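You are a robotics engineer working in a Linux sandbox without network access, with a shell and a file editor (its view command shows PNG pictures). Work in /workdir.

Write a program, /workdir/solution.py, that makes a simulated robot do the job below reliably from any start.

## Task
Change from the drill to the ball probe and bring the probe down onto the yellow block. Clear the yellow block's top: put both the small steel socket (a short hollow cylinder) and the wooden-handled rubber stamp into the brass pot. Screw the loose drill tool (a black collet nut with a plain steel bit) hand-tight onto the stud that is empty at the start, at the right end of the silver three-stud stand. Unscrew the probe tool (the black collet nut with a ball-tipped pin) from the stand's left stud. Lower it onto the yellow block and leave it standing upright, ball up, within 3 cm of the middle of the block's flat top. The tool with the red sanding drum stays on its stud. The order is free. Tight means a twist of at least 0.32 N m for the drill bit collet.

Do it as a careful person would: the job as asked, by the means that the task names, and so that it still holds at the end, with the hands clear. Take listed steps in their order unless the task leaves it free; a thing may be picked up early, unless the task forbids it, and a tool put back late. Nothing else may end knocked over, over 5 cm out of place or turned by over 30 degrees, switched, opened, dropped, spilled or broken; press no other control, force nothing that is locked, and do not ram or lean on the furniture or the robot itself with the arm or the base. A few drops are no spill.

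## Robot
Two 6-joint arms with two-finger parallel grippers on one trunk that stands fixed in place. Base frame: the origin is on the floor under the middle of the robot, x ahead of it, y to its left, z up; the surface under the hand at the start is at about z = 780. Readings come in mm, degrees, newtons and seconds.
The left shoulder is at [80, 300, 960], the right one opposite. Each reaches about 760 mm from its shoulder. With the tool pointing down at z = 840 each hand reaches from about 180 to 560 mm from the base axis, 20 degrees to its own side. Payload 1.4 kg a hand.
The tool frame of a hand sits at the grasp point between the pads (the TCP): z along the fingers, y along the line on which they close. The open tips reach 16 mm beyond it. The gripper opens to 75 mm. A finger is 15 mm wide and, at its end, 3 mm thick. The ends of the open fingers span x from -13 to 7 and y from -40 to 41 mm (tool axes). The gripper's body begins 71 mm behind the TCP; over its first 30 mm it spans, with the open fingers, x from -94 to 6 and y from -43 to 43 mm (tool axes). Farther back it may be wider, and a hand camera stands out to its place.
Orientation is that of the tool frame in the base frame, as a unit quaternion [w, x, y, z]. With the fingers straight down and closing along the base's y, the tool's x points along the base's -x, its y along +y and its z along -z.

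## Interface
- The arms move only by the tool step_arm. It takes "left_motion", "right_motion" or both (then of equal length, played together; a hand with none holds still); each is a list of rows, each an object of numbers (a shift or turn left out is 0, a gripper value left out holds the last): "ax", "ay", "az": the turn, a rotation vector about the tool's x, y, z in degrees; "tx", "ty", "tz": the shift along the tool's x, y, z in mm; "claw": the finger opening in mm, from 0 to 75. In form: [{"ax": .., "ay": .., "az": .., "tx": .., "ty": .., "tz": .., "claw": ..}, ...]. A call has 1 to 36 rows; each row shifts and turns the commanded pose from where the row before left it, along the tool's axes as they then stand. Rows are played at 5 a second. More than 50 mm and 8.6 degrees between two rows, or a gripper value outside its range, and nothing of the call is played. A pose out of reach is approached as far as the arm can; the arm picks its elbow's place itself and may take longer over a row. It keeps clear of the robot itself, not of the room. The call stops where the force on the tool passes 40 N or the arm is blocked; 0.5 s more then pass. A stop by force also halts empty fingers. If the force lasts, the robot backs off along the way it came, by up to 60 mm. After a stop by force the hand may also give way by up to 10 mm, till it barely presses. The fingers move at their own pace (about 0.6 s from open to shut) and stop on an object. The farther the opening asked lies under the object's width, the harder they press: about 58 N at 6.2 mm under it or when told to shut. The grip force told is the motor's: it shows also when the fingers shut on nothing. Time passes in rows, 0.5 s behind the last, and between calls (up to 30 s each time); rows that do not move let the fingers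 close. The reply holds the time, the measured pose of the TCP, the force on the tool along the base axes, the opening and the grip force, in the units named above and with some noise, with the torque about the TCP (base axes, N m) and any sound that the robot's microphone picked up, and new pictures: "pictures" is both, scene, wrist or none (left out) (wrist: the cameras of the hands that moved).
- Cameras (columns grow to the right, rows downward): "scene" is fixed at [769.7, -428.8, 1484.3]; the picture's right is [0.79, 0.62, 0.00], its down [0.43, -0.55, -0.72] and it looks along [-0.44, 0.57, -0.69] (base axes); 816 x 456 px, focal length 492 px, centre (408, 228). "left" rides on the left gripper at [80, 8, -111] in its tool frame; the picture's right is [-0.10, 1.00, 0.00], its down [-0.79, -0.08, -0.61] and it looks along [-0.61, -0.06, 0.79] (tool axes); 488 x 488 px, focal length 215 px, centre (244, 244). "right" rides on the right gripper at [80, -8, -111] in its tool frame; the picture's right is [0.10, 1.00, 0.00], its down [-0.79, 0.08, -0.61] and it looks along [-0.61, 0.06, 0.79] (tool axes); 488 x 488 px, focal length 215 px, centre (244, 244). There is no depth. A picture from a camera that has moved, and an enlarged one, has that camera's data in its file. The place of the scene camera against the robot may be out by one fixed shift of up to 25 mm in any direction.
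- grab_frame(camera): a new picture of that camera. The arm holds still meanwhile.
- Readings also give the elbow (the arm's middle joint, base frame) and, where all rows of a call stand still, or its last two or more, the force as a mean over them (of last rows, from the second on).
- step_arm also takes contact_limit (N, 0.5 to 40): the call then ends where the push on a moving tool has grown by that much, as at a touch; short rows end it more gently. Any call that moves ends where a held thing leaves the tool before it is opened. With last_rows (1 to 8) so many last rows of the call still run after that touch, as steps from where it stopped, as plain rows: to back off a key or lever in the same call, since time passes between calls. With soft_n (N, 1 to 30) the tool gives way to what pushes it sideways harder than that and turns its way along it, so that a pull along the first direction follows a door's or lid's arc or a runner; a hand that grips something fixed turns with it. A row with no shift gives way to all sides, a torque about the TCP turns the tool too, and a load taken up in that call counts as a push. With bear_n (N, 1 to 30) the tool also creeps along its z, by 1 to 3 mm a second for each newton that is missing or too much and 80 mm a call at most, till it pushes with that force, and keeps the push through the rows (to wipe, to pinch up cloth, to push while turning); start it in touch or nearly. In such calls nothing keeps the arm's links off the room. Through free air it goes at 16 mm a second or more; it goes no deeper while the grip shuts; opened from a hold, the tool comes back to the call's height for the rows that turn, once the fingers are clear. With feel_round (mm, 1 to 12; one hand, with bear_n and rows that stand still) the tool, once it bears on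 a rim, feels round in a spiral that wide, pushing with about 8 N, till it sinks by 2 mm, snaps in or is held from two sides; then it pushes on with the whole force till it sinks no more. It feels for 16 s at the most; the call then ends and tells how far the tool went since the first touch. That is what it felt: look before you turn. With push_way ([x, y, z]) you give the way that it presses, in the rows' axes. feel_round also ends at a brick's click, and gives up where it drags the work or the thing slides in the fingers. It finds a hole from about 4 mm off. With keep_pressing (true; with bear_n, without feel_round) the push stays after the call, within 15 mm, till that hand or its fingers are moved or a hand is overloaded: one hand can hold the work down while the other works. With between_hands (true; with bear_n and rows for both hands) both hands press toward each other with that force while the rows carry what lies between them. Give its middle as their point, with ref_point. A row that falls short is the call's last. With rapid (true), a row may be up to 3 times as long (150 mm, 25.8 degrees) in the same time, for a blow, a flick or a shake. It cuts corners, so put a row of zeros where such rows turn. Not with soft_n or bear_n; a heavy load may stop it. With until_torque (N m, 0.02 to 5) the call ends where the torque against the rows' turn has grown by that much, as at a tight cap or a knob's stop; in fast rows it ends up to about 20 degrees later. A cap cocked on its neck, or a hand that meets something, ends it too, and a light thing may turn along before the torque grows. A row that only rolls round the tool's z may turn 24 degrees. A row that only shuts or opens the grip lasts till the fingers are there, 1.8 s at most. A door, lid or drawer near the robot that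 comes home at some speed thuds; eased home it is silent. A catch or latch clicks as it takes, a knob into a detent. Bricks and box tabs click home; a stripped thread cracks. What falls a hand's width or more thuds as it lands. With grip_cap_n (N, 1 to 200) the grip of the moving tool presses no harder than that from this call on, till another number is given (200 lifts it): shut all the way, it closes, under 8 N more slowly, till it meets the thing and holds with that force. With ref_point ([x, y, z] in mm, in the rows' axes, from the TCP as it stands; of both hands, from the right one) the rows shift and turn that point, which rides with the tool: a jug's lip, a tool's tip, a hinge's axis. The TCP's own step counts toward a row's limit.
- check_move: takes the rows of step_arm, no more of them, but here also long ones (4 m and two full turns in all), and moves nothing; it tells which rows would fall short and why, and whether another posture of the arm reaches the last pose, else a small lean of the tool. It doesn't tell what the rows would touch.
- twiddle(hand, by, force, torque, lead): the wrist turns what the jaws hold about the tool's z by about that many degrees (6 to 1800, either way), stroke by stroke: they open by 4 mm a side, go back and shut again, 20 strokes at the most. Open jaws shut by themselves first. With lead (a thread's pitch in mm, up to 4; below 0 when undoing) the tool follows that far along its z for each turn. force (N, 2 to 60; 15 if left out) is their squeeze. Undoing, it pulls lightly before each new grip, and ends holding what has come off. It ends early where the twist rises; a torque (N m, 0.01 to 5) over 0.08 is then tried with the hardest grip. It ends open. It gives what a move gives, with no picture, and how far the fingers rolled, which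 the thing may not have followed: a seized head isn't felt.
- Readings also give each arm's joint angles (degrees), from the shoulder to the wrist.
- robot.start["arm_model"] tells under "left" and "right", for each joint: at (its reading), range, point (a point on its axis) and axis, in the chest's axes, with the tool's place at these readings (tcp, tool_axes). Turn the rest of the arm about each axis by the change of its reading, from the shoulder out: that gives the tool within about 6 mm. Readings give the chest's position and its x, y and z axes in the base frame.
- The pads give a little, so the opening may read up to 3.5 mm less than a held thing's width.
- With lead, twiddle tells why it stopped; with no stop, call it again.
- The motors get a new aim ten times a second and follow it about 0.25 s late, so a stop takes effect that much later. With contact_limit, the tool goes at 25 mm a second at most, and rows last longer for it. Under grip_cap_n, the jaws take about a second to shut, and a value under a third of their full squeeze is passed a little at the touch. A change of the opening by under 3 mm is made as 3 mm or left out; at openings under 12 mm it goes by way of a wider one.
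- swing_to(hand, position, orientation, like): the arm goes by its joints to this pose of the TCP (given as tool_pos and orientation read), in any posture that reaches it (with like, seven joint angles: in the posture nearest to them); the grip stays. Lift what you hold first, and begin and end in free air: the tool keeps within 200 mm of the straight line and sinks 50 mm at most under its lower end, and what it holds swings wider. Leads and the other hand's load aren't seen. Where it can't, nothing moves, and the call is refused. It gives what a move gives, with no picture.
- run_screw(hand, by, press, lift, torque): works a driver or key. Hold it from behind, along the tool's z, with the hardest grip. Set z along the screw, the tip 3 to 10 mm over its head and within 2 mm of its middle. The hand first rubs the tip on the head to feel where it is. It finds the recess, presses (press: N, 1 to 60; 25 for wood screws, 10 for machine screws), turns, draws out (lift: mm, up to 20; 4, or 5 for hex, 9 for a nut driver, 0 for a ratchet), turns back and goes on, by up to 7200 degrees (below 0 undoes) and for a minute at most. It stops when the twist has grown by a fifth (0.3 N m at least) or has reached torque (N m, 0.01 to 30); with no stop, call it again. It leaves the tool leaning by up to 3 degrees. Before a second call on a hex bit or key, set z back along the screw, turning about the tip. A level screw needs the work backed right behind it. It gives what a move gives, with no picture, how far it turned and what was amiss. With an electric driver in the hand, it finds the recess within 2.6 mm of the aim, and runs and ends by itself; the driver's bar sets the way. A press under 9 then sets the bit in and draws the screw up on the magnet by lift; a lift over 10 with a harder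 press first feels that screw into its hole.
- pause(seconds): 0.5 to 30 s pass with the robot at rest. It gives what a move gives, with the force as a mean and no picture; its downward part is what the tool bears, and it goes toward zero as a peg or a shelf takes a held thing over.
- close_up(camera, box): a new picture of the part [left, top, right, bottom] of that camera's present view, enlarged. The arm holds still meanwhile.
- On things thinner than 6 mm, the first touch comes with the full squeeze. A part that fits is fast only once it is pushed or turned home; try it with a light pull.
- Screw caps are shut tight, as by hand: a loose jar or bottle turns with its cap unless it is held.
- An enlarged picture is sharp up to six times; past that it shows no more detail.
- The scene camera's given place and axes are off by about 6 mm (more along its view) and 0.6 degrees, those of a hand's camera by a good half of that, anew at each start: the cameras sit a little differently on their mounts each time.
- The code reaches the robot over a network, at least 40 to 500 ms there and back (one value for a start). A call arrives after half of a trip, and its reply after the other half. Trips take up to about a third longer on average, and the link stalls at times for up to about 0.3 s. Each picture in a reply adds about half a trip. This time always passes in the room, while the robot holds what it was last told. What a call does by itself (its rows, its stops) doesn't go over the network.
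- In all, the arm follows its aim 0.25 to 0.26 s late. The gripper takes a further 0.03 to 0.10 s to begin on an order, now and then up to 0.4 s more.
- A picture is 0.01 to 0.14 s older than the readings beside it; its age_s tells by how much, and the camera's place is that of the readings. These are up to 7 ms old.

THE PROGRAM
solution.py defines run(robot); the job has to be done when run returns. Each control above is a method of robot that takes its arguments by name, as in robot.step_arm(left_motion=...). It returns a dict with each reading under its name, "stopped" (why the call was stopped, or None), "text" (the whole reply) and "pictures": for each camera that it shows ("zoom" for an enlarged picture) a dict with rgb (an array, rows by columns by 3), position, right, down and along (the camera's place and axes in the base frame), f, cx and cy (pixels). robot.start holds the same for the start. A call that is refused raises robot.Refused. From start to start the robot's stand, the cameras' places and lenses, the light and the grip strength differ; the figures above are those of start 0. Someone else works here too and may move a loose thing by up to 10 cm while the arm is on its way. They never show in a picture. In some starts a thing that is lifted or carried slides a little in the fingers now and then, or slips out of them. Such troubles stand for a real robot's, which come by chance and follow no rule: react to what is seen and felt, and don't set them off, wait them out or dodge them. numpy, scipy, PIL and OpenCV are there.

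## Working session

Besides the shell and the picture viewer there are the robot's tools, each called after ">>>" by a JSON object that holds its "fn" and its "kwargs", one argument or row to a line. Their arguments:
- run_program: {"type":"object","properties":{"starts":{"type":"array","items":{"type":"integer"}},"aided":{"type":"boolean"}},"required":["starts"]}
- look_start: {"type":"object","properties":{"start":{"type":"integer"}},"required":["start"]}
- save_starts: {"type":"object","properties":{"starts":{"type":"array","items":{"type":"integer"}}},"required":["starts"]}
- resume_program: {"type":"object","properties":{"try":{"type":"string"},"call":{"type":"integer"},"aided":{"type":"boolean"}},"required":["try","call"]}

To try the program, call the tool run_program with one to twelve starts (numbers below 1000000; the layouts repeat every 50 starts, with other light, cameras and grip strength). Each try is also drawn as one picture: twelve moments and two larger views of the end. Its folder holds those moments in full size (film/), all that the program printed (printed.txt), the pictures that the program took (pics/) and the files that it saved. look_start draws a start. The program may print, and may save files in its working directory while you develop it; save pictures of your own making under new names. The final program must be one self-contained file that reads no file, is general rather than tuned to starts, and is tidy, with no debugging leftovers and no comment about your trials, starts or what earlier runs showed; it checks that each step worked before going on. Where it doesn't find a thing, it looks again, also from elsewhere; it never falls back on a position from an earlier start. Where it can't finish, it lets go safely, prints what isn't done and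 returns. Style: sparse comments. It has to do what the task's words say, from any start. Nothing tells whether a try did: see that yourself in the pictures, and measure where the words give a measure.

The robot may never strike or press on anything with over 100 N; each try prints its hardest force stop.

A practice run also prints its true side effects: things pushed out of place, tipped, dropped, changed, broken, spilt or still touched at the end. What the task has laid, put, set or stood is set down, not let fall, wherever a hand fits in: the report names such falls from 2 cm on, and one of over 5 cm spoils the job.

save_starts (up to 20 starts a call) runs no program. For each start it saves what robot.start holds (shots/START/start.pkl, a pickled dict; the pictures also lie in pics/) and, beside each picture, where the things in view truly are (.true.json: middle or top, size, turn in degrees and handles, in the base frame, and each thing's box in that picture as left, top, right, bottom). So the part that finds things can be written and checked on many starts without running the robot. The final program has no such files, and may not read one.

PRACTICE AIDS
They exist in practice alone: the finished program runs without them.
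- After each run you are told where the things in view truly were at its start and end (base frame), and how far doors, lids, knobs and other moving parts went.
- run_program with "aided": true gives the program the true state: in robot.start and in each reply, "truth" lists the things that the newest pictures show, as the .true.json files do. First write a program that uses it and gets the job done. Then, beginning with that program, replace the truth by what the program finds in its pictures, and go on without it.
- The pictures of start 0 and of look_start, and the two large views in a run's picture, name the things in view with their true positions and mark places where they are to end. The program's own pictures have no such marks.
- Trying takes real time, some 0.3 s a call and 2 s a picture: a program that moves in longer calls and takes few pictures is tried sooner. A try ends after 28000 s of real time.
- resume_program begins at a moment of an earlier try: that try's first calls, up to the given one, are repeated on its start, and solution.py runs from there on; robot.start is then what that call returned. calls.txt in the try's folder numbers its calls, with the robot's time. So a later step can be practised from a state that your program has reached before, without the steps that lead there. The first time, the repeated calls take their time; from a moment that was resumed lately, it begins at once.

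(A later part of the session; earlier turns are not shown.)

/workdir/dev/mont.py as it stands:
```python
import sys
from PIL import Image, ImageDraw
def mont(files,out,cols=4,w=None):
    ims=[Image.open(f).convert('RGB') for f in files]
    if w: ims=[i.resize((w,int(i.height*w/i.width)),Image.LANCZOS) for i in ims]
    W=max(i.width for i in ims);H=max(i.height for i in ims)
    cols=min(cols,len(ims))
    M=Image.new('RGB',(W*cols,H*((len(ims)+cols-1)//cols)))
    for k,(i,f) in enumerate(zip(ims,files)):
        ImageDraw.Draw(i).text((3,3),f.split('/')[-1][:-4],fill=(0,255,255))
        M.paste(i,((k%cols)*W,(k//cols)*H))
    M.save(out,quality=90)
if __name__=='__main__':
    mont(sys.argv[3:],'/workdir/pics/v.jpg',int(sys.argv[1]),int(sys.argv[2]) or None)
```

```bash
cd /workdir; sed -n 1,330p src/e_job.py
```

```text
# ---------------------------------------------------------------- the job

ASIDES, AROUND, SLANTS = range(-48, 49, 12), range(-120, 121, 12), range(20, 66, 5)
TIGHT = 0.62


class Grasp(NamedTuple):
    cost: float
    pose: Pose
    heading: float
    tilt: float
    hold: Hold


def holding(place, hold, heading, tilt):
    """Hand pose with the pads on a thing that rests at a place."""
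    R = swing(Z, place.axis) @ aimed(heading, tilt)
    return Pose(place @ (hold.ahead, 0, hold.height) - R @ hold.pad, R)


class Job(Cell):
    def take_stock(self):
        views = self.survey()
        if not self.find_block(views):
            raise Trouble("the yellow block was not found")
        for thing, near, reach in ((self.stamp, self.top.p, 140), (self.socket, self.top.p, 140),
                                   (self.pot, self.stand.pose.p, 400), (self.drill, self.stand.pose.p, 350)):
            matches = [match for view in views for match in self.spot(thing, view, near, reach, thing.stances[:1])]
            thing.pose = best_first([(SEEN, None), *matches])[0][1]

    def sight(self, arm, thing, reach):
        """Looks at a thing from where the hand is and updates its pose."""
        share, pose = self.refind(thing, arm.look(thing.pose @ thing.centre, thing.size + reach), thing.pose, reach)
        thing.lost = share <= SEEN
        thing.pose = thing.pose if thing.lost else pose
        return not thing.lost

    def confirm(self, arm, thing, reach):
        before = thing.pose.p
        if not self.sight(arm, thing, reach) or norm(thing.pose.p - before) > 20:
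            raise Moved(f"the {thing.name} was not where it had been")

    def sight_on_stand(self, arm, thing, place):
        """Corrects the stand's place by a close look at a stud or at the tool on it."""
        share, pose = self.refind(thing, arm.look(place @ thing.centre, thing.size + 18), place, 14, 2)
        if share <= SEEN:
            raise Trouble(f"the {thing.name} does not show on the stand")
        self.stand.pose = self.stand.pose + (pose.p - place.p)

    def offset_on_stud(self, arm):
        """How far the held nut, resting on the right stud, is off its middle; both are measured in one picture."""
        view = arm.look(self.seat(-1).p, 32)
        view.blockers.remove(self.drill)
        self.drill.pose = fit(self.drill, self.drill.pose, view, [3, 3, 0.3, 1, 1, 0.01])[0]
        arm.grip = arm.pose.inv @ self.drill.pose
        guess = Pose((*self.seat(-1).p[:2], self.drill.pose.p[2] - THREAD), self.stand.pose.R)
        seat = fit(self.stud, guess, view, [3, 3, 0.1] + [0.01] * 3, [self.drill])[0]
        self.stand.pose = self.stand.pose + (seat.p - self.seat(-1).p)
        return (self.drill.pose.p - seat.p) * (1, 1, 0)

    def check_grip(self, arm):
        """Measures how the held thing sits in the fingers."""
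        thing = arm.held
        view = arm.look_in_hand(arm.grip @ thing.centre, thing.size + 14)
        loose = 6 if thing is self.stamp else 1.5
        sd = [4, 1, 4, loose, 6, loose]
        pose, share, _ = fit(thing, arm.grip, view, sd, reaches=(5, 4, 3, 2, 1.2, 0.8))
        if share < SEEN + 0.2:
            places = np.array([(x, 0, z) for x, z in grid((0, 4), 18, 2)])
            attitudes = [arm.grip.turned_about(thing.hold.pad, lean * Y) for lean in range(-32, 33, 8)]
            share, pose, _ = detect(thing, view, places, attitudes, 2, sd, guesses=[pose])[0]
        if share > SEEN:
            arm.grip = pose

    def cameras(self, arm, point, distance, zenith):
        """Ways to take a picture of a place, each from somewhere else."""
        yield from [eye.look for eye in self.arms if norm(eye.pose.p - point) < 200]
        self.park()
        yield self.look
        for eye, aside in (arm, 0), (arm, 30), (self.other(arm), 0):
            with suppress(Trouble):
                eye.travel(eye.viewpoint(point, distance, zenith, aside * arm.sign))
                yield eye.look

    def examine(self, thing, look, guess):
        """Tests a match on an enlarged picture and refines it along the surface."""
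        thing.rest(guess.stance)
        view = look(guess.pose @ thing.centre, thing.size + 15)
        share, pose = self.refind(thing, view, guess.pose, 12, 4)
        return Match(share, Pose(view.cast(view.project(pose.p), guess.pose), pose.R), guess.stance)

    def find(self, thing, look, near, reach):
        """Searches a picture for the thing; gives the matches that hold when enlarged."""
        guesses = []
        for match in self.spot(thing, look(near, reach + thing.size), near, reach, thing.stances):
            if not any(norm(match.pose.p - guess.pose.p) < 10 and match.stance is guess.stance for guess in guesses):
                guesses.append(match)
        return [match for guess in guesses[:5] if (match := self.examine(thing, look, guess)).share > SEEN + 0.1]

    def locate(self, arm, thing, near):
        """A match on which two cameras agree, since from one side a standing thing may pass for a lying one; or None."""
        clues = []
        for k, look in enumerate(self.cameras(arm, near, 300, 30)):
            pairs = [(min(clue.share, match.share), match) for clue in clues for match in [self.examine(thing, look, clue)]]
            if match := best_first([(SEEN + 0.1, None), *pairs])[0][1]:
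                return match
            clues = best_first(clues + self.find(thing, look, near, 130 + 40 * k))[:4]
            if clues and self.in_pot(clues[0].pose):
                return clues[0]
        return clues[0] if clues and clues[0].share > SEEN + 0.3 else None

    def steel_in_pot(self, look):
        """Whether a picture shows sharp edges inside the pot, whose bare brass has none but around its floor."""
        view = look(self.pot.pose @ self.pot.centre, self.pot.size + 20)
        share, pot = self.refind(self.pot, view, self.pot.pose, 20)
        mouth = pot @ np.insert(grid((0, 0), POT.radius - 7, 1), 2, POT.top, axis=1)
        floor = pot.inv @ view.cast(view.project(mouth), pot + POT_FLOOR * Z)
        unhidden = np.all([view.shows(mouth + 4 * way) for way in (X, -X, Y, -Y)], axis=0)
        sides = [view.sample(view.project(mouth[None] + way / 2))[0] for way in (X, -X, Y, -Y)]
        sharp = np.hypot(norm(sides[0] - sides[1]), norm(sides[2] - sides[3])) > 0.3
        return share > SEEN and (sharp & unhidden & (abs(norm(floor[:, :2]) - POT.profile[0, 0]) > 6)).sum() > 12

    def search(self, arm, thing):
        """Looks for a thing whose place is not known, with every camera if need be."""
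        if self.holder(thing) or thing in self.things():
            return
        near = thing.pose.p if thing.pose else self.top.p if thing in (self.socket, self.stamp) else self.seat(-2).p
        near = np.r_[near[:2], TABLE + 30]
        sunk = thing is self.socket and self.in_pot(Pose(near))
        seen = sunk and any(map(self.steel_in_pot, self.cameras(arm, near, 230, 4)))
        if not seen and (match := self.locate(arm, thing, near)):
            thing.pose = match.pose
            thing.rest(match.stance)
        elif sunk:
            # No camera sees all of the pot's floor: a socket that left the fingers over the mouth and lies nowhere around is in.
            thing.pose = self.pot.pose + POT_FLOOR * Z
        else:
            raise Trouble(f"the {thing.name} was not found")
        thing.lost = False

    # ------------------------------------------------------------ picking and placing

    def grasp_for(self, arm, thing, place, tilts, holds=()):
        """The steepest free grasp with one of the tilts and the first of the holds that has one; or None."""
        natural = arm.heading_to(place.p)
        for hold in holds or thing.stance.holds:
            asides = [wrap(bearing(place.R[:, 0]) + way - natural) for way in hold.ways] or ASIDES
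            candidates = [(abs(tilt) + 0.15 * abs(aside), holding(place, hold, natural + aside, tilt), natural + aside, tilt)
                          for tilt, aside in itertools.product(tilts, asides)]
            if best := arm.choose(candidates, hold.width + 18, [thing], margin=hold.margin):
                return Grasp(*best, hold)
        return None

    def stand_for(self, arm, thing, grip, place, asides=AROUND):
        """The free hand pose that puts a thing held with that grip on a place with the least lean, or None."""
        natural, candidates = arm.heading_to(place.p), []
        for aside, lean in itertools.product(asides, range(-thing.lean, thing.lean + 1, 5)):
            pose = upright(grip, place, natural + aside)
            pose = pose.turned_about(place.p, -lean * pose.R @ Y) + abs(lean) / 4 * Z
            candidates.append((0.15 * abs(aside) + 8 * abs(lean), pose))
        best = arm.choose(candidates, thing.width + 14, [thing], margin=thing.hold.margin)

    def close_on(self, arm, thing):
        arm.claw(0)
        if abs(arm.opening - thing.width) > thing.hold.leeway:
            arm.claw(thing.width + 18)
            raise Trouble(f"the fingers missed the {thing.name}")

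    def pick(self, arm, thing, plan):
        first, thing.hold = thing.pose, plan.hold

        def grasp():
            return holding(thing.pose, plan.hold, plan.heading + first.twist_to(thing.pose)[5] * (not thing.standing), plan.tilt)

        arm.travel(arm.above(grasp(), thing.headroom), thing.width + 22)
        self.confirm(arm, thing, 30)
        arm.line(grasp() + 18 * Z, 10)
        arm.settle(grasp() + 15 * Z, 2, 3)
        self.confirm(arm, thing, 10)
        arm.sink(grasp())
        thing.lost = True
        self.close_on(arm, thing)
        arm.held, arm.grip, arm.source, thing.lost = thing, arm.pose.inv @ thing.pose, thing.pose, False
        arm.line(arm.pose + 22 * Z, 6)
        self.check_grip(arm)

    def release(self, arm, wider, rise):
        thing, arm.held = arm.held, None
        thing.pose = arm.pose @ arm.grip
        arm.claw(arm.opening + wider)
        for _ in range(4):
            if arm.reads("grasp_force") > 10:
                arm.claw(arm.opening + 6)
        arm.through([arm.pose + 8 * Z, *(arm.above(arm.pose, up) for up in np.arange(16, rise, 12))])

    def touch_down(self, arm, way):
        made, lag = arm.feel(-way, 10)
        if made >= way:
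            raise Trouble(f"the {arm.held.name} met no surface")
        arm.ease(min(lag, 12))

    def set_down(self, arm, place, asides=AROUND):
        """Puts the held thing on a place and sees that it rests there."""
        thing = arm.held

        def plan():
            if not self.is_free(thing, place) or not (pose := self.stand_for(arm, thing, arm.grip, place, asides)):
                raise Trouble(f"the {thing.name} cannot be set down at {place.p.round()}")
            return pose

        arm.travel(arm.above(plan(), 32))
        self.check_grip(arm)
        goal = plan()
        arm.line(goal + 21 * Z, 6)
        arm.settle(goal + 19 * Z, 3, 3)
        self.touch_down(arm, 38)
        self.release(arm, 16, thing.headroom)
        thing.pose = Pose(thing.pose.p, swing(thing.pose.axis, place.axis) @ thing.pose.R)
        self.confirm(arm, thing, 15)

    def grasp_for_both(self, arm, thing, places, holds):
        """A grasp of the thing and the first of the places at which that grasp serves too; or None."""
        for hold in holds:
            tilts = np.arange(35, 63, 1.5) if hold in (TIP_HOLD, SKEW_HOLD) else SLANTS
            starts = [start for tilt in tilts if (start := self.grasp_for(arm, thing, thing.pose, [tilt], [hold]))]
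            for place in places:
                ends = [self.grasp_for(arm, thing, place, [start.tilt], [hold]) for start in starts]
                if pairs := [(-max(start.cost, end.cost), start) for start, end in zip(starts, ends) if end]:
                    return best_first(pairs)[0][1], place
        return None

    def carry(self, arm, thing, places, holds=()):
        """Moves a thing to the first of the places that the arm can take it to; tells whether there was one."""
        if not self.holder(thing) and (found := self.grasp_for_both(arm, thing, places, holds or thing.stance.holds)):
            self.pick(arm, thing, found[0])
            places = [found[1]]
        if possible := arm.held is thing and bool(places):
            self.set_down(arm, places[0])
        return possible

    def righting_grasp(self, arm, thing, pose, places):
        """A grasp of a lying thing from the side of its tip, and a place where the hand can then stand it; or None."""
        lying, hold = thing.stance, thing.stance.holds[0]
        for (way, tilt), place in itertools.product(((0, -45), (180, 45), (0, -35), (180, 55), (0, -55), (180, 35)), places):
            if plan := self.grasp_for(arm, thing, pose, [tilt], [hold._replace(ways=[way])]):
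                if self.stand_for(arm, thing, plan.pose.inv @ pose @ lying.body, place):
                    return plan, place
        return None

    def stand_up(self, thing):
        """Stands a toppled thing on the bench beside the stand; if it lies the wrong way, it is first laid there crosswise."""
        self.let_go()
        for arm in sorted(self.arms, key=lambda arm: norm(thing.pose.p - arm.points[0])):
            places = [self.stand.pose @ Pose((15, arm.sign * y, 0)) for y in (215, 255, 185)]
            places = [Pose((*place.p[:2], TABLE)) for place in places if self.is_free(thing, place)]
            if not self.righting_grasp(arm, thing, thing.pose, places):
                plan = self.grasp_for(arm, thing, thing.pose, range(-45, 66, 10))
                for place, aside in itertools.product(places * bool(plan), sorted(AROUND, key=abs)):
                    grip = plan.pose.inv @ thing.pose
                    pose = self.stand_for(arm, thing, grip, place, [aside])
                    if pose and self.righting_grasp(arm, thing, pose @ grip, places):
                        self.pick(arm, thing, plan)
                        self.set_down(arm, place, [aside])
                        break
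            if found := self.righting_grasp(arm, thing, thing.pose, places):
                self.pick(arm, thing, found[0])
                arm.grip, arm.source = arm.grip @ thing.stance.body, found[1]
                thing.rest(thing.stances[0])
                return self.set_down(arm, found[1])
        raise Trouble(f"the {thing.name} lies where it cannot be stood up")

    def places_on_block(self, thing):
        foot = thing.skin[thing.skin[:, 2] < 5][:, :2].max()
        places = [self.top @ Pose((*xy, 0)) for xy in grid((0, 0), 140, 12)]
        return [place for place in places if self.inside_ring(place.p) > max(foot - 8, 14)
                and self.left.gap(place.p + np.outer((10, 30), Z), [thing, self.block]) > min(foot + 10, 35)]

    def pass_over(self, thing, tilts):
        """The left hand moves a thing to a place on the block where the right hand gets at it, if it can."""
        places = sorted(self.places_on_block(thing), key=lambda place: norm(place.p - self.right.points[0]))[:30]
        places = (place for place in places if self.grasp_for(self.right, thing, place, tilts))
        return self.carry(self.left, thing, list(itertools.islice(places, 8)))

    def make_way(self, thing):
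        """The left hand moves the stamp off to its side of the block if it stands close to the thing."""
        if thing is self.stamp or self.stamp not in self.others(thing) or norm(self.stamp.pose.p - thing.pose.p) > 90:
            return False
        places = [place for place in self.places_on_block(self.stamp) if norm(place.p - thing.pose.p) > 100]
        return self.carry(self.left, self.stamp, sorted(places, key=lambda place: -place.p[1])[:20])

    def draw_in(self, thing):
        """Takes a socket that stands at the limit of reach by the fingertips and sets it nearer."""
        if thing is not self.socket or not thing.standing:
            return False
        places = [place for place in self.places_on_block(thing) if place.p[0] < thing.pose.p[0] - 40]
        places.sort(key=lambda place: norm(place.p - thing.pose.p))
        return any(self.carry(arm, thing, places[::3], [TIP_HOLD]) for arm in self.arms)

    def fetch(self, thing, tilts):
        """Gets a thing into the right hand at one of the tilts."""
        if not thing.standing and thing is not self.socket:
            self.stand_up(thing)
        if self.right.held is thing:
            return
        for _ in range(5):
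            if self.left.held is not thing and (plan := self.grasp_for(self.right, thing, thing.pose, tilts)):
                return self.pick(self.right, thing, plan)
            if not (self.pass_over(thing, tilts) or self.make_way(thing) or self.draw_in(thing)):
                break
        raise Trouble(f"the {thing.name} is out of reach")

    # ------------------------------------------------------------ threads

    def sweep(self, arm, thing, seat):
        """The rising headings of the longest free stroke around a seat."""
        natural = arm.heading_to(seat.p)
        runs = [[]]
        for heading in natural + np.arange(-104, 105, 8):
            if arm.choose([(0, arm.upright(seat, heading))], thing.width + 14, [thing], 32):
                runs[-1].append(heading)
            else:
                runs.append([])
        run = max(runs, key=len)
        if len(run) < 6:
            raise Trouble(f"there is no room to turn the {thing.name}")
        return sorted(sorted(run, key=lambda heading: abs(heading - natural))[:16])
```

```bash
cd /workdir; sed -n 330,620p src/e_job.py
```

```text
    def stroke(self, arm, seat, headings, **options):
        """Turns the hand around a seat from where it is to the last heading."""
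        sense = np.sign(headings[-1] - headings[0])
        ahead = [heading for heading in headings if sense * (heading - arm.heading) > 3]
        return arm.through([arm.upright(seat, heading) for heading in ahead or headings[-1:]], **options)

    def grip_on_stud(self, arm, thing, k, heading):
        def over(height):
            return arm.upright(self.seat(k) + height * Z, heading)

        thing.pose = self.seat(k)
        arm.travel(arm.above(over(0), 90), thing.width + 22)
        self.sight_on_stand(arm, thing, self.seat(k))
        arm.line(over(14), 10)
        self.sight_on_stand(arm, thing, self.seat(k))
        arm.line(over(0), 5)
        arm.settle(over(0), 1.5)
        thing.pose = self.seat(k)
        self.close_on(arm, thing)

    def regrip(self, arm, thing, seat, headings):
        arm.claw(thing.width + 16)
        slid = (arm.grip.inv @ thing.hold.pad)[2] - thing.hold.height
        arm.grip = arm.grip @ Pose(max(0, slid - 3) * Z)
        self.stroke(arm, seat, headings[::-1])
        arm.settle(arm.upright(seat, headings[0]), 1.5, 3)
        self.close_on(arm, thing)

    def screw_on(self, arm, degrees):
        arm.through([arm.pose.turned_about(arm.pose @ arm.grip.p, -degrees * Z)])

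    def comes_off(self, arm, pressed=0.0):
        """Pulls lightly at the gripped nut and tells whether it comes along."""
        start = arm.pose.p[2]
        asked = sum(arm.feel(9, 16 + pressed, 11 + pressed))
        if arm.pose.p[2] < start + 9:
            # On the very end of its thread, the nut could still come loose after the pull and drop off.
            self.screw_on(arm, 6)
        if not (off := arm.pose.p[2] >= start + 9):
            arm.line(arm.pose + (pressed - asked) * Z)
        return off

    def unscrew(self, arm, thing, k, headings):
        height = 0.0
        for _ in range(36):
            self.stroke(arm, self.seat(k) + height * Z, headings)
            height = min(THREAD, height + PITCH * (headings[-1] - headings[0]) / 360)
            if self.comes_off(arm):
                arm.held = thing
                return
            self.regrip(arm, thing, self.seat(k) + height * Z, headings)
        raise Trouble(f"the {thing.name} did not come off")

    def start_thread(self, arm, headings):
        """Sets the nut on the right stud and turns it till it holds against a pull."""
        def over(height):
            return arm.upright(self.seat(-1) + height * Z, headings[0])

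        arm.travel(over(32))
        self.check_grip(arm)
        arm.settle(over(24), 2.5, 3)
        self.sight_on_stand(arm, self.stud, self.seat(-1))
        for _ in range(8):
            arm.line(over(THREAD + 6), 5)
            arm.settle(over(THREAD + 4), 1.2, 4)
            lag = arm.feel(-16, 7)[1]
            for _ in range(3):
                offset = self.offset_on_stud(arm)
                if norm(offset) < 1.2 or norm(offset) > 5:
                    break
                arm.line(arm.pose + -offset)
            if norm(offset) < 2:
                self.stroke(arm, self.seat(-1) + THREAD * Z, headings[:11])
                if not self.comes_off(arm, lag):
                    return arm.ease(lag)
            else:
                arm.line(arm.pose + (lag + 6) * Z)
            self.check_grip(arm)
        raise Trouble("the nut did not catch the thread")

    def tighten(self, arm):
        """Turns on in small steps till the twist, the joints' friction included, is well over what is asked."""
        twists = [0.0]
        while len(twists) < 16 and min(twists[-2:]) < TIGHT:
            self.screw_on(arm, 2.5)
            twists.append(arm.reads("moment")[2])
        return min(twists[-2:]) >= TIGHT

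    def mount_drill(self):
        arm, drill = self.right, self.drill
        if self.mounted:
            return
        if not self.threaded:
            self.search(arm, drill)
            self.fetch(drill, SLANTS)
        headings, height = self.sweep(arm, drill, self.seat(-1))[::-1], 0.0
        if self.threaded:
            self.threaded, drill.lost = False, True
            self.grip_on_stud(arm, drill, -1, headings[0])
        else:
            self.start_thread(arm, headings)
            height = THREAD
        self.threaded, arm.held, drill.pose, drill.lost = True, None, self.seat(-1), False
        for _ in range(36):
            stopped = self.stroke(arm, self.seat(-1) + height * Z, headings, until_torque=0.25)
            height = max(0, height - PITCH * (headings[0] - arm.heading) / 360)
            self.regrip(arm, drill, self.seat(-1) + height * Z, headings)
            if stopped and self.tighten(arm):
                break
        else:
            raise Trouble("the drill tool did not come tight")
        if height > THREAD / 2:
            self.unscrew(arm, drill, -1, headings[::-1])
            self.threaded = False
            raise Trouble("the nut jammed on the thread")
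        arm.claw(drill.width + 18)
        arm.line(arm.above(arm.pose, 85))
        self.sight_on_stand(arm, drill, self.seat(-1))
        self.mounted = True

    def move_probe(self):
        arm, probe = self.left, self.probe
        if not self.unscrewed:
            if not (plan := self.grasp_for(arm, probe, self.top, SLANTS, [NUT_HOLD])):
                raise Trouble("there is no room for the probe tool on the block")
            arm.grip = holding(Pose(), NUT_HOLD, 0, plan.tilt).inv
            headings = self.sweep(arm, probe, self.seat(1))
            self.grip_on_stud(arm, probe, 1, headings[0])
            self.unscrew(arm, probe, 1, headings)
            self.unscrewed = True
            self.check_grip(arm)
        self.search(arm, probe)
        if not probe.standing:
            self.stand_up(probe)
        if self.holder(probe) or norm(probe.pose.p - self.top.p) > 20:
            if not any(self.carry(arm, probe, [self.top]) for arm in self.arms):
                raise Trouble("the probe tool is out of reach")
        if norm(probe.pose.p - self.top.p) > 20:
            raise Trouble("the probe tool stands off the block's middle")

    # ------------------------------------------------------------ the pot

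    def least_tilt(self, thing):
        """The least tilt with which the right hand holds the thing over the pot."""
        arm, over = self.right, self.pot.pose + 100 * Z
        return next((tilt for tilt in range(20, 80, 5)
                     if arm.solve(holding(over, thing.hold, arm.heading_to(over.p), tilt), 19) is not None), 80)

    def tilts_for_pot(self, thing):
        least = self.least_tilt(thing)
        return range(min(least, 60), 61, 5) if thing is self.stamp else range(min(least - 10, 45) * thing.standing, 56, 5)

    def socket_release(self, arm):
        """The hand pose that has the socket lowest in the pot and near its far wall."""
        load, natural, least = arm.grip @ self.socket.skin, arm.heading_to(self.pot.pose.p), self.least_tilt(self.socket)
        body = np.vstack([load, arm.body(arm.opening + 6)])
        for drop in range(0, 100, 3):
            candidates = []
            for tilt, aside, out in itertools.product(range(least - 12, least + 13, 3), (-12, 0, 12), range(-16, 25, 4)):
                R = aimed(natural + aside, tilt)
                spot = self.pot.pose.p + turn(Z * (natural + aside)) @ (out * X)
                pose = Pose(spot - (load @ R.T).mean(0) * (1, 1, 0) + (POT_FLOOR + drop - (load @ R.T)[:, 2].min()) * Z, R)
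                gap = self.pot.distance(pose @ body)
                if self.stamp.pose:
                    gap = min(gap, self.stamp.distance(pose @ body) - 6)
                if gap > 3.5:
                    candidates.append((-4 * gap - 0.8 * out, pose))
            if best := arm.choose(candidates, arm.opening + 6, [self.pot], 60):
                return best[1]
        raise Trouble("the pot is out of reach")

    def stamp_release(self, arm):
        """The hand pose that stands the stamp in the pot's taper, or has it as low in the pot as the rim allows."""
        natural, opening = arm.heading_to(self.pot.pose.p), self.stamp.width + 10
        for drop in range(0, 60, 5):
            place, candidates = self.pot.pose + (STAMP_SEAT + drop) * Z, []
            for aside, lean in itertools.product(range(-36, 37, 6), range(0, 33, 4)):
                pose = arm.upright(place, natural + aside)
                pose = pose.turned_about(place.p + 8 * Z, -lean * pose.R @ Y)
                gaps = [self.pot.distance((pose + up * Z) @ arm.body(opening)) for up in (0, 10)]
                if gaps[1] > 2:
                    candidates.append((0.1 * abs(aside) + 4 * lean - 2 * min(6, gaps[0]), pose))
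            if best := arm.choose(candidates, opening, [self.pot], 75 - drop):
                return best[1]
        raise Trouble("the pot is out of reach")

    def put_in_pot(self, thing):
        arm, pot = self.right, self.pot
        self.search(arm, pot)
        self.search(arm, thing)
        if not self.holder(thing) and self.in_pot(thing.pose):
            return
        self.fetch(thing, self.tilts_for_pot(thing))
        release = self.stamp_release if thing is self.stamp else self.socket_release

        def over_rim(pose, gap):
            return arm.above(pose, pot.pose.p[2] + POT.top + gap - (pose @ arm.grip @ thing.skin)[:, 2].min())

        arm.travel(over_rim(release(arm), 30))
        self.check_grip(arm)
        self.confirm(arm, pot, 25)
        goal = release(arm)
        arm.line(over_rim(goal, 12), 8)
        arm.settle(over_rim(goal, 8), 2, 3)
        self.confirm(arm, pot, 8)
        goal = release(arm)
        arm.settle(over_rim(goal, 4), 1.5)
        if thing is self.stamp:
            arm.line(goal + 22 * Z, 6)
            self.touch_down(arm, 52)
        else:
            arm.line(goal + 6 * Z, 6)
            arm.settle(goal, 2, 3)
        self.release(arm, 10 if thing is self.stamp else 5, 110)
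        thing.lost = True
        self.sight(arm, pot, 15)
        self.search(arm, pot)
        self.search(arm, thing)
        if not self.in_pot(thing.pose):
            raise Trouble(f"the {thing.name} is not in the pot")

    # ------------------------------------------------------------ attempts

    def back_off(self):
        for arm in self.arms:
            if arm.away:
                if not arm.held and arm.reads("grasp_force") > 10:
                    arm.claw(arm.opening + 16)
                arm.line(arm.above(arm.pose, min(60, TABLE + 160 - arm.pose.p[2])), 10)

    def let_go(self):
        """Sets down what a hand still holds: where it came from, else on the block."""
        for arm in filter(lambda arm: arm.held, self.arms):
            for place in [arm.source] * bool(arm.source) + [self.top @ Pose((*xy, 0)) for xy in grid((0, 0), 50, 25)]:
                with suppress(Trouble):
                    if arm.held:
                        self.set_down(arm, place)

    def review(self):
        """With the hands clear, sees whether the stamp and the probe tool still are where they were left."""
        self.park()
        for thing in self.stamp, self.probe:
            if thing in self.things():
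                thing.lost = self.examine(thing, self.look, Match(0, thing.pose, thing.stance)).share <= SEEN

    def attempt(self, step, *arguments):
        """Runs a step till it works; gives the last trouble if it never does."""
        patience, reason = 10, None
        while patience > 0:
            try:
                step(*arguments)
                return None
            except Exception as trouble:
                patience, reason = patience - (1 if isinstance(trouble, Moved) else 2), trouble
            with suppress(Trouble, self.robot.Refused):
                self.back_off()
                if patience < 7 and step != self.let_go:
                    self.let_go()
        return reason


def run(robot):
    job = Job(robot)
    steps = {"screw the drill tool onto the right stud": [job.mount_drill],
             "put the socket into the pot": [job.put_in_pot, job.socket],
             "put the stamp into the pot": [job.put_in_pot, job.stamp],
             "stand the probe tool on the block": [job.move_probe]}
    unready, troubles = job.attempt(job.take_stock), {}
    # The second round takes up only what is left undone.
    for close in job.review, job.park:
        for name, step in steps.items():
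            troubles[name] = unready or job.attempt(*step)
            job.attempt(job.let_go)
        job.attempt(close)
    for name, trouble in troubles.items():
        if trouble:
            print(f"Not done: {name} ({trouble}).")
```

```bash
cd /workdir; cat dev/dbg.py; ls runs/038_start108 | head -80; grep -n "put_in_pot" runs/038_start108/log.txt | head
```

```text
"Development wrapper: logs calls, keeps pictures and fits."
import sys, pickle, time, traceback, numpy as np, cv2
import core
from core import *
np.set_printoptions(precision=1,suppress=True,linewidth=220)
LOG=open('log.txt','w',buffering=1)
def log(*a): print(*a,file=LOG)
class Spy:
    def __init__(s,robot):
        s.r=robot; s.start=robot.start; s.Refused=robot.Refused; s.n=0; s.truth={t['name']:t for t in robot.start.get('truth',[])}; s.calls=[]
    def __getattr__(s,name):
        def f(**k):
            r=getattr(s.r,name)(**k); s.n+=1
            for t in r.get('truth',[]): s.truth[t['name']]=t
            h='left' if 'left_motion' in k or k.get('hand')=='left' or k.get('camera')=='left' else 'right'
            rows=k.get(h+'_motion',[]); o={a:b for a,b in k.items() if not a.endswith('motion')}
            ex=[l for l in r['text'].split('\n') if not l.startswith(('left_','right_','time_s','chest','left joints','right joints','(truth','truth'))]
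            if name in('close_up','grab_frame'): log(f'#{s.n} {name} {o}')
            else: log(f"#{s.n} t={r.get('time_s')} {name} {h[0]} n={len(rows)} {[round(x['claw'],1) for x in rows if 'claw' in x] or ''} {o or ''} p={r.get(h+'_tool_pos')} F={r.get(h+'_contact_force')} M={r.get(h+'_moment')} w={r.get(h+'_grip_width')} g={r.get(h+'_grasp_force')}",*([f"STOP {r['stopped']}"] if r['stopped'] else []),*[e[:400] for e in ex])
            s.calls.append((name,k,r))
            return r
        return f
N=[0]
def overlay(view,P,tag):
    im=np.clip(np.exp(view.log)-20,0,255); im=(255*(im/255)**.75).astype(np.uint8)
    for u,v in view.project(P).round().astype(int):
        if 0<=v<im.shape[0] and 0<=u<im.shape[1]: im[v,u]=(0,255,0)
    N[0]+=1; cv2.imwrite(f'fit{N[0]:03d}_{tag}.jpg',im[...,::-1],[1,93])
def show(thing,pose,view,tag=''):
    overlay(view,thing.outline(pose,view.pose.p,.8)[0] if pose else np.zeros((0,3)),thing.name.split()[0]+tag)
_detect=core.detect
def detect(thing,view,*a,**k):
    t=time.process_time(); R=_detect(thing,view,*a,**k); r=R[0]; show(thing,r[1],view)
    log(f'   detect[{N[0]}] {thing.name}{"" if thing.standing else " lying"}',*( [r[1].p,turn_of(r[1].R)] if r[1] else []),'share %.2f'%r[0],'%.1fs'%(time.process_time()-t)); return R
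core.detect=detect
_ff=core.find_fingers
def find_fingers(view,w):
    r=_ff(view,w); log('   fingers',r[0],'%.2f'%r[1]); return r
core.find_fingers=find_fingers
def wrap_run(body):
    def run(robot):
        s=Spy(robot)
        try: body(s)
        except BaseException: log(traceback.format_exc()); print(traceback.format_exc()[-400:])
        finally:
            for n,k,r in s.calls: r.pop('text',None)
            pickle.dump((dict(robot.start),s.calls),open('calls.pkl','wb'))
    return run
_fit=core.fit
def fit(thing,pose,views,*a,**k):
    r=_fit(thing,pose,views,*a,**k)
    if sys._getframe(1).f_code.co_name not in ('detect',):
        show(thing,r[0],views,'fit'); log(f'   fit[{N[0]}] {thing.name}',r[0].p,turn_of(r[0].R),'moved',pose.twist_to(r[0]),'share %.2f'%r[1])
    return r
core.fit=fit
def tr(robot,name):
    t=robot.truth[name]; return {k:t[k] for k in t if k in('centre','yaw','tilt','foot_top_z')}
def save(c,name):
    r,c.robot=c.robot,None; rd=c.reading; c.reading={k:v for k,v in rd.items() if k!='pictures'}
    pickle.dump(c,open(f'{name}.pkl','wb')); c.robot,c.reading=r,rd; log('SAVED',name,'after call',getattr(r,'n',None))
def load(path,robot):
    c=pickle.load(open(path,'rb')); c.robot=robot; c.reading.update(robot.start); return c
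TH='stand probe drill pot socket stamp'.split()
def dump(c,path):
    pk=lambda p: p and (p.p,p.R)
    idx=lambda t: [s is t.stance for s in t.stances].index(True) if hasattr(t,'stances') else 0
    pickle.dump(dict(things={k:(pk(t.pose),t.lost,idx(t),getattr(t,'width',0)) for k in TH for t in [getattr(c,k)]},top=pk(c.top),rim=c.rim,block=c.block.parts[0][0].corners,flags=(c.threaded,c.unscrewed),shift=getattr(c,'scene_shift',np.zeros(3)),
      arms=[(a.error,a.lead,pk(a.mount),a.away,next((k for k in TH if getattr(c,k) is a.held),None),pk(a.grip)) for a in c.arms]),open(path,'wb'))
def restore(run,name,robot):
    class R: pass
    r=R(); r.start=pickle.load(open(f'/workdir/runs/{run}/calls.pkl','rb'))[0]; c=core.Job(r); c.robot=robot; c.reading.update(robot.start)
    d=pickle.load(open(name if '/' in name else f'/workdir/runs/{run}/{name}.pkl','rb')); P=lambda p:p and Pose(*p)
    for k,(p,lost,i,w) in d['things'].items(): t=getattr(c,k); t.pose,t.lost=P(p),lost; t.rest(t.stances[i]); t.hold=min(t.stance.holds,key=lambda h:abs(h.width-w))
    c.top,c.rim,(c.threaded,c.unscrewed),c.scene_shift=P(d['top']),d['rim'],d['flags'],d['shift']; c.block=Thing('yellow block',[Hull(d['block'])],pose=Pose())
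    for a,(e,l,m,aw,h,g) in zip(c.arms,d['arms']): a.error,a.lead,a.mount,a.away,a.held,a.grip=e,l,P(m),aw,h and getattr(c,h),P(g)
    return c
def trace(cls,name):
    f=getattr(cls,name)
    def g(self,*a,**k):
        if name!='feel': log(f'X> {name}',*[x.name for x in a if isinstance(x,Thing)],*[x for x in a if isinstance(x,(int,float))])
        if name in('put_in_pot','move_probe','mount_drill','pick','set_down','release','search','stand_up'): dump(self,f'state_{getattr(self.robot,"n",0):03d}.pkl')
        t=time.process_time()
        try: r=f(self,*a,**k)
        except Trouble as e: log(f'X! {name}: {e}'); raise
        except Exception: log('X! BUG',traceback.format_exc()); raise
        if name=='feel' and a[0]>0: return r
        if name in ('comes_off','tighten','offset_on_stud','check_grip','feel'): log('X<',name,np.array(r,float) if r is not None else None)
        if name.endswith('_release'):
            arm=a[0]; log('X<',name,r.p-self.pot.pose.p,'tilt %.0f'%angle(r.axis,-Z),'low %.0f'%((r@arm.grip@arm.held.skin)[:,2].min()-784),'%.1fs'%(time.process_time()-t))
        return r
    setattr(cls,name,g)
for n in 'take_stock mount_drill put_in_pot move_probe pick set_down search pass_over start_thread unscrew grip_on_stud back_off tighten offset_on_stud socket_release stamp_release release let_go stand_up carry'.split():
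    if hasattr(core.Job,n): trace(core.Job,n)
trace(core.Arm,'feel')
_ex=core.Arm.expect
def expect(self,goal,within):
    d=norm(self.pose.p-goal.p)
    if d>.5*within: log('X~ expect %.1f of %.1f'%(d,within),sys._getframe(1).f_code.co_name,sys._getframe(2).f_code.co_name)
    _ex(self,goal,within)
core.Arm.expect=expect
calls.pkl
calls.txt
film
film.png
fit001_stand.jpg
fit002_stand.jpg
fit003_stand.jpg
fit004_stand.jpg
fit005_stand.jpg
fit006_stand.jpg
fit007_stand.jpg
fit008_stamp.jpg
fit009_stamp.jpg
fit010_stamp.jpg
fit011_stamp.jpg
fit012_socket.jpg
fit013_socket.jpg
fit014_socket.jpg
fit015_socket.jpg
fit016_brass.jpg
fit017_brass.jpg
fit018_drill.jpg
fit019_drill.jpg
fit020_drill.jpg
fit021_drill.jpg
fit022_drill.jpg
fit023_drill.jpg
fit024_drill.jpg
fit025_drill.jpg
fit026_drillfit.jpg
fit027_drillfit.jpg
fit028_stud.jpg
fit029_drillfit.jpg
fit030_studfit.jpg
fit031_drill.jpg
fit032_socket.jpg
fit033_socket.jpg
fit034_socket.jpg
fit035_socket.jpg
fit036_socket.jpg
fit037_socket.jpg
fit038_socket.jpg
fit039_socket.jpg
fit040_socket.jpg
fit041_socket.jpg
fit042_socket.jpg
fit043_socket.jpg
fit044_socket.jpg
fit045_socket.jpg
fit046_socket.jpg
fit047_socket.jpg
fit048_socket.jpg
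fit049_socket.jpg
fit050_socket.jpg
fit051_socket.jpg
fit052_socket.jpg
fit053_socket.jpg
fit054_socket.jpg
fit055_socket.jpg
fit056_socket.jpg
fit057_socket.jpg
fit058_socket.jpg
fit059_socket.jpg
fit060_socket.jpg
fit061_socket.jpg
fit062_socket.jpg
fit063_socket.jpg
fit064_socket.jpg
fit065_socket.jpg
fit066_socket.jpg
fit067_socket.jpg
fit068_socket.jpg
fit069_socket.jpg
fit070_socket.jpg
fit071_socket.jpg
fit072_socket.jpg
fit073_socket.jpg
fit074_socket.jpg
fit075_socket.jpg
fit076_socket.jpg
180:X> put_in_pot socket
209:X! put_in_pot: the fingers missed the socket
212:X> put_in_pot socket
273:X! put_in_pot: the socket was not where it had been
276:X> put_in_pot socket
294:X! put_in_pot: the fingers missed the socket
298:X> put_in_pot socket
352:X! put_in_pot: the left arm does not reach [652. 170. 867.]
356:X> put_in_pot socket
377:X! put_in_pot: the left hand is held back
```

```bash
cd /workdir; sed -n 1,50p runs/038_start108/log.txt | cut -c1-220; echo ...; sed -n 178,215p runs/038_start108/log.txt | cut -c1-240; python dev/mont.py 3 480 runs/038_start108/fit03[2-5]_socket.jpg runs/038_start108/fit01[23]_socket.jpg
```

```text
X> take_stock
#1 close_up {'camera': 'left', 'box': [108, 115, 383, 391]}
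   fingers [-0.1  1.   5.3] 0.59
#2 t=1.6 step_arm l n=3   p=[357.8, 299.8, 949.8] F=[6.1, -0.4, 1.5] M=[0.03, -0.04, -0.01] w=75.1 g=0.1
#3 t=4.2 step_arm l n=10   p=[425.5, 41.9, 995.4] F=[-2.9, 1.9, -0.9] M=[0.02, 0.04, -0.01] w=75.1 g=0.1
#4 close_up {'camera': 'left', 'box': [113, 114, 380, 381]}
   fingers [-0.2  0.2 -0.8] 0.81
#5 grab_frame {'camera': 'left'}
   detect[1] stand [452.9 151.8 771.6] [ 1.8  3.  -2.9] share 0.62 1.5s
#6 t=8.0 step_arm l n=6   p=[407.6, 167.5, 933.4] F=[5.5, -2.8, 1.5] M=[0.08, 0.05, 0.09] w=75.1 g=0.2
#7 close_up {'camera': 'left', 'box': [113, 115, 381, 383]}
   fingers [-0.1 -0.   0.1] 0.80
#8 close_up {'camera': 'left', 'box': [87, 0, 412, 325]}
   detect[2] stand [462.7 137.  779.7] [ 1.6  1.  -1.6] share 0.91 0.6s
#9 t=10.3 step_arm l n=3   p=[456.6, 172.5, 963.2] F=[-7.9, 2.7, -3.2] M=[-0.07, -0.08, -0.05] w=75.1 g=0.2
#10 close_up {'camera': 'left', 'box': [113, 115, 381, 383]}
   fingers [ 0.1  0.  -0.5] 0.78
#11 grab_frame {'camera': 'left'}
   detect[3] stand [470.  131.6 780.1] [0.2 0.4 1.4] share 0.93 0.5s
#12 close_up {'camera': 'left', 'box': [123, 42, 398, 316]}
#13 t=14.1 step_arm l n=10   p=[274.5, 359.7, 979.8] F=[2.9, 0.4, 1.6] M=[0.05, -0.01, 0.04] w=75.1 g=0.1
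#14 close_up {'camera': 'right', 'box': [106, 115, 379, 388]}
   fingers [ 2.9 -2.4 -8.8] 0.95
#15 t=15.5 step_arm r n=3   p=[356.0, -301.0, 944.3] F=[3.1, 1.3, -2.0] M=[0.01, -0.06, -0.04] w=75.1 g=0.0
#16 t=18.9 step_arm r n=13   p=[383.5, 48.2, 1021.8] F=[-8.9, -10.0, -6.4] M=[0.06, 0.0, 0.11] w=75.1 g=0.1
#17 grab_frame {'camera': 'right'}
   detect[4] stand [446.5 122.9 772.1] [-1.1  0.5  5.2] share 0.79 0.5s
#18 t=21.1 step_arm r n=4   p=[416.3, 72.5, 947.4] F=[5.2, 5.7, 4.5] M=[-0.04, 0.1, -0.04] w=75.1 g=0.2
#19 close_up {'camera': 'right', 'box': [76, 0, 400, 324]}
   detect[5] stand [467.3 128.4 782.4] [ 0.2 -0.4  0.8] share 0.91 0.6s
#20 t=23.5 step_arm r n=4   p=[472.1, 43.3, 980.7] F=[-5.8, -4.0, -2.3] M=[0.03, -0.01, 0.07] w=75.1 g=0.1
#21 grab_frame {'camera': 'right'}
   detect[6] stand [470.7 129.5 774.1] [ 1.6 -1.6  0.6] share 0.79 0.5s
#22 close_up {'camera': 'right', 'box': [81, 39, 358, 316]}
#23 t=28.5 step_arm r n=17   p=[279.3, -357.5, 977.0] F=[3.4, 0.6, 0.2] M=[-0.07, -0.02, -0.06] w=75.1 g=0.1
#24 close_up {'camera': 'scene', 'box': [167, 145, 705, 445]}
   detect[7] stand [427.7 144.8 779.4] [ 1.9  0.9 -0.7] share 0.90 0.5s
   detect[8] stamp [766.7  98.6 780.2] [ 0.2  0.  82.6] share 0.29 0.4s
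   detect[9] stamp [651.7 127.7 827.6] [  -4.2    7.8 -178.9] share 0.89 0.6s
   detect[10] stamp [775.  205.2 780. ] [ -0.   0. 144.] share 0.13 0.3s
   detect[11] stamp [651.2 129.1 829.8] [4.1 0.4 0.3] share 0.86 0.7s
   detect[12] socket share 0.00 0.2s
   detect[13] socket [650.2 193.8 832.7] [ 4.7  1.3 -0. ] share 0.72 0.3s
   detect[14] socket [776.2 106.  780. ] [0. 0. 0.] share 0.40 0.3s
   detect[15] socket [651.5 195.4 833. ] [4.5 0.9 0. ] share 0.79 0.3s
   detect[16] brass pot [666.6 -70.4 778.9] [-1.2 -1.1  0. ] share 0.76 0.6s
   detect[17] brass pot [530.5  28.5 780.1] [-0.5  0.   0. ] share 0.16 0.6s
   detect[18] drill tool [556.2 -61.1 779.1] [0.3 0.4 0. ] share 0.78 0.4s
   detect[19] drill tool share 0.00 0.2s
   detect[20] drill tool share 0.00 0.1s
...
   detect[31] drill tool [463.3  43.4 818.6] [0.  0.  0.3] share 0.92 0.2s
X> let_go
X> put_in_pot socket
X> search brass pot
X> search socket
X> pass_over socket
X> carry socket
X> pick socket
#133 t=232.5 step_arm r n=19   p=[283.0, -357.7, 979.6] F=[3.3, -0.2, 2.0] M=[0.05, 0.03, 0.05] w=59.8 g=0.1
#134 t=236.1 step_arm l n=15 [39.8]  p=[635.3, 208.6, 876.0] F=[8.1, -1.3, 1.6] M=[0.0, 0.11, 0.0] w=40.1 g=0.0
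#135 close_up {'camera': 'left', 'box': [173, 123, 298, 248]}
#136 t=237.5 pause r n=0  {'seconds': 0.7} p=[282.8, -357.7, 979.5] F=[3.0, -0.5, 2.3] M=[0.02, 0.0, 0.06] w=59.8 g=0.0
#137 close_up {'camera': 'left', 'box': [173, 123, 298, 248]}
   detect[32] socket [639.4 188.3 825. ] [ 5.1  2.6 -0.1] share 0.85 0.4s
#138 t=239.4 step_arm l n=3   p=[633.7, 196.1, 881.8] F=[-14.4, 3.7, -0.5] M=[-0.03, -0.06, -0.02] w=40.1 g=0.0
#139 t=240.6 step_arm l n=3   p=[611.5, 200.8, 848.8] F=[-8.7, 2.2, 0.5] M=[0.0, 0.03, 0.0] w=40.1 g=0.1
#140 t=241.4 step_arm l n=1   p=[621.6, 198.6, 847.5] F=[-8.3, 2.0, -0.1] M=[-0.02, 0.03, -0.02] w=40.1 g=0.1
#141 t=242.1 step_arm l n=1   p=[623.7, 197.7, 847.0] F=[-4.1, 0.5, -1.1] M=[0.06, -0.03, -0.05] w=40.1 g=0.2
#142 close_up {'camera': 'left', 'box': [204, 168, 285, 250]}
   detect[33] socket [645.1 177.9 828.2] [ 5.4  2.9 -0.1] share 0.52 0.3s
#143 t=243.7 step_arm l n=3   p=[628.6, 189.6, 846.9] F=[5.2, -0.4, 3.6] M=[-0.02, 0.05, -0.06] w=39.8 g=0.0
#144 t=244.5 step_arm l n=1   p=[629.1, 188.9, 846.4] F=[-6.9, 2.2, 4.3] M=[-0.18, -0.01, -0.08] w=39.8 g=0.0
#145 t=245.3 step_arm l n=1   p=[629.9, 188.7, 846.2] F=[-2.6, 0.8, 5.2] M=[-0.02, 0.03, -0.08] w=40.1 g=0.0
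#146 t=246.2 step_arm l n=1   p=[630.6, 188.2, 845.0] F=[-8.6, 2.9, 6.6] M=[-0.07, -0.05, -0.06] w=40.1 g=0.1
#147 t=247.0 step_arm l n=1   p=[632.0, 187.5, 845.3] F=[0.9, 0.7, 7.4] M=[-0.06, -0.01, -0.04] w=40.1 g=0.0
X~ expect 7.3 of 14.0 sink pick
#148 t=248.2 step_arm l n=2 [0.0]  p=[634.6, 186.5, 845.0] F=[-3.1, 0.7, 6.4] M=[-0.02, 0.03, -0.05] w=27.5 g=59.3
#149 t=249.3 step_arm l n=2 [35.8]  p=[635.3, 185.9, 844.7] F=[-3.3, 0.6, 5.8] M=[0.04, 0.02, -0.04] w=35.4 g=0.3
X! pick: the fingers missed the socket
X! carry: the fingers missed the socket
X! pass_over: the fingers missed the socket
X! put_in_pot: the fingers missed the socket
X> back_off
#150 t=251.3 step_arm l n=7   p=[615.6, 191.4, 876.4] F=[-7.6, 2.0, -3.3] M=[0.03, -0.13, 0.04] w=35.4 g=0.1
X> put_in_pot socket
X> search brass pot
X> search socket
#151 close_up {'camera': 'left', 'box': [66, 0, 405, 339]}
```

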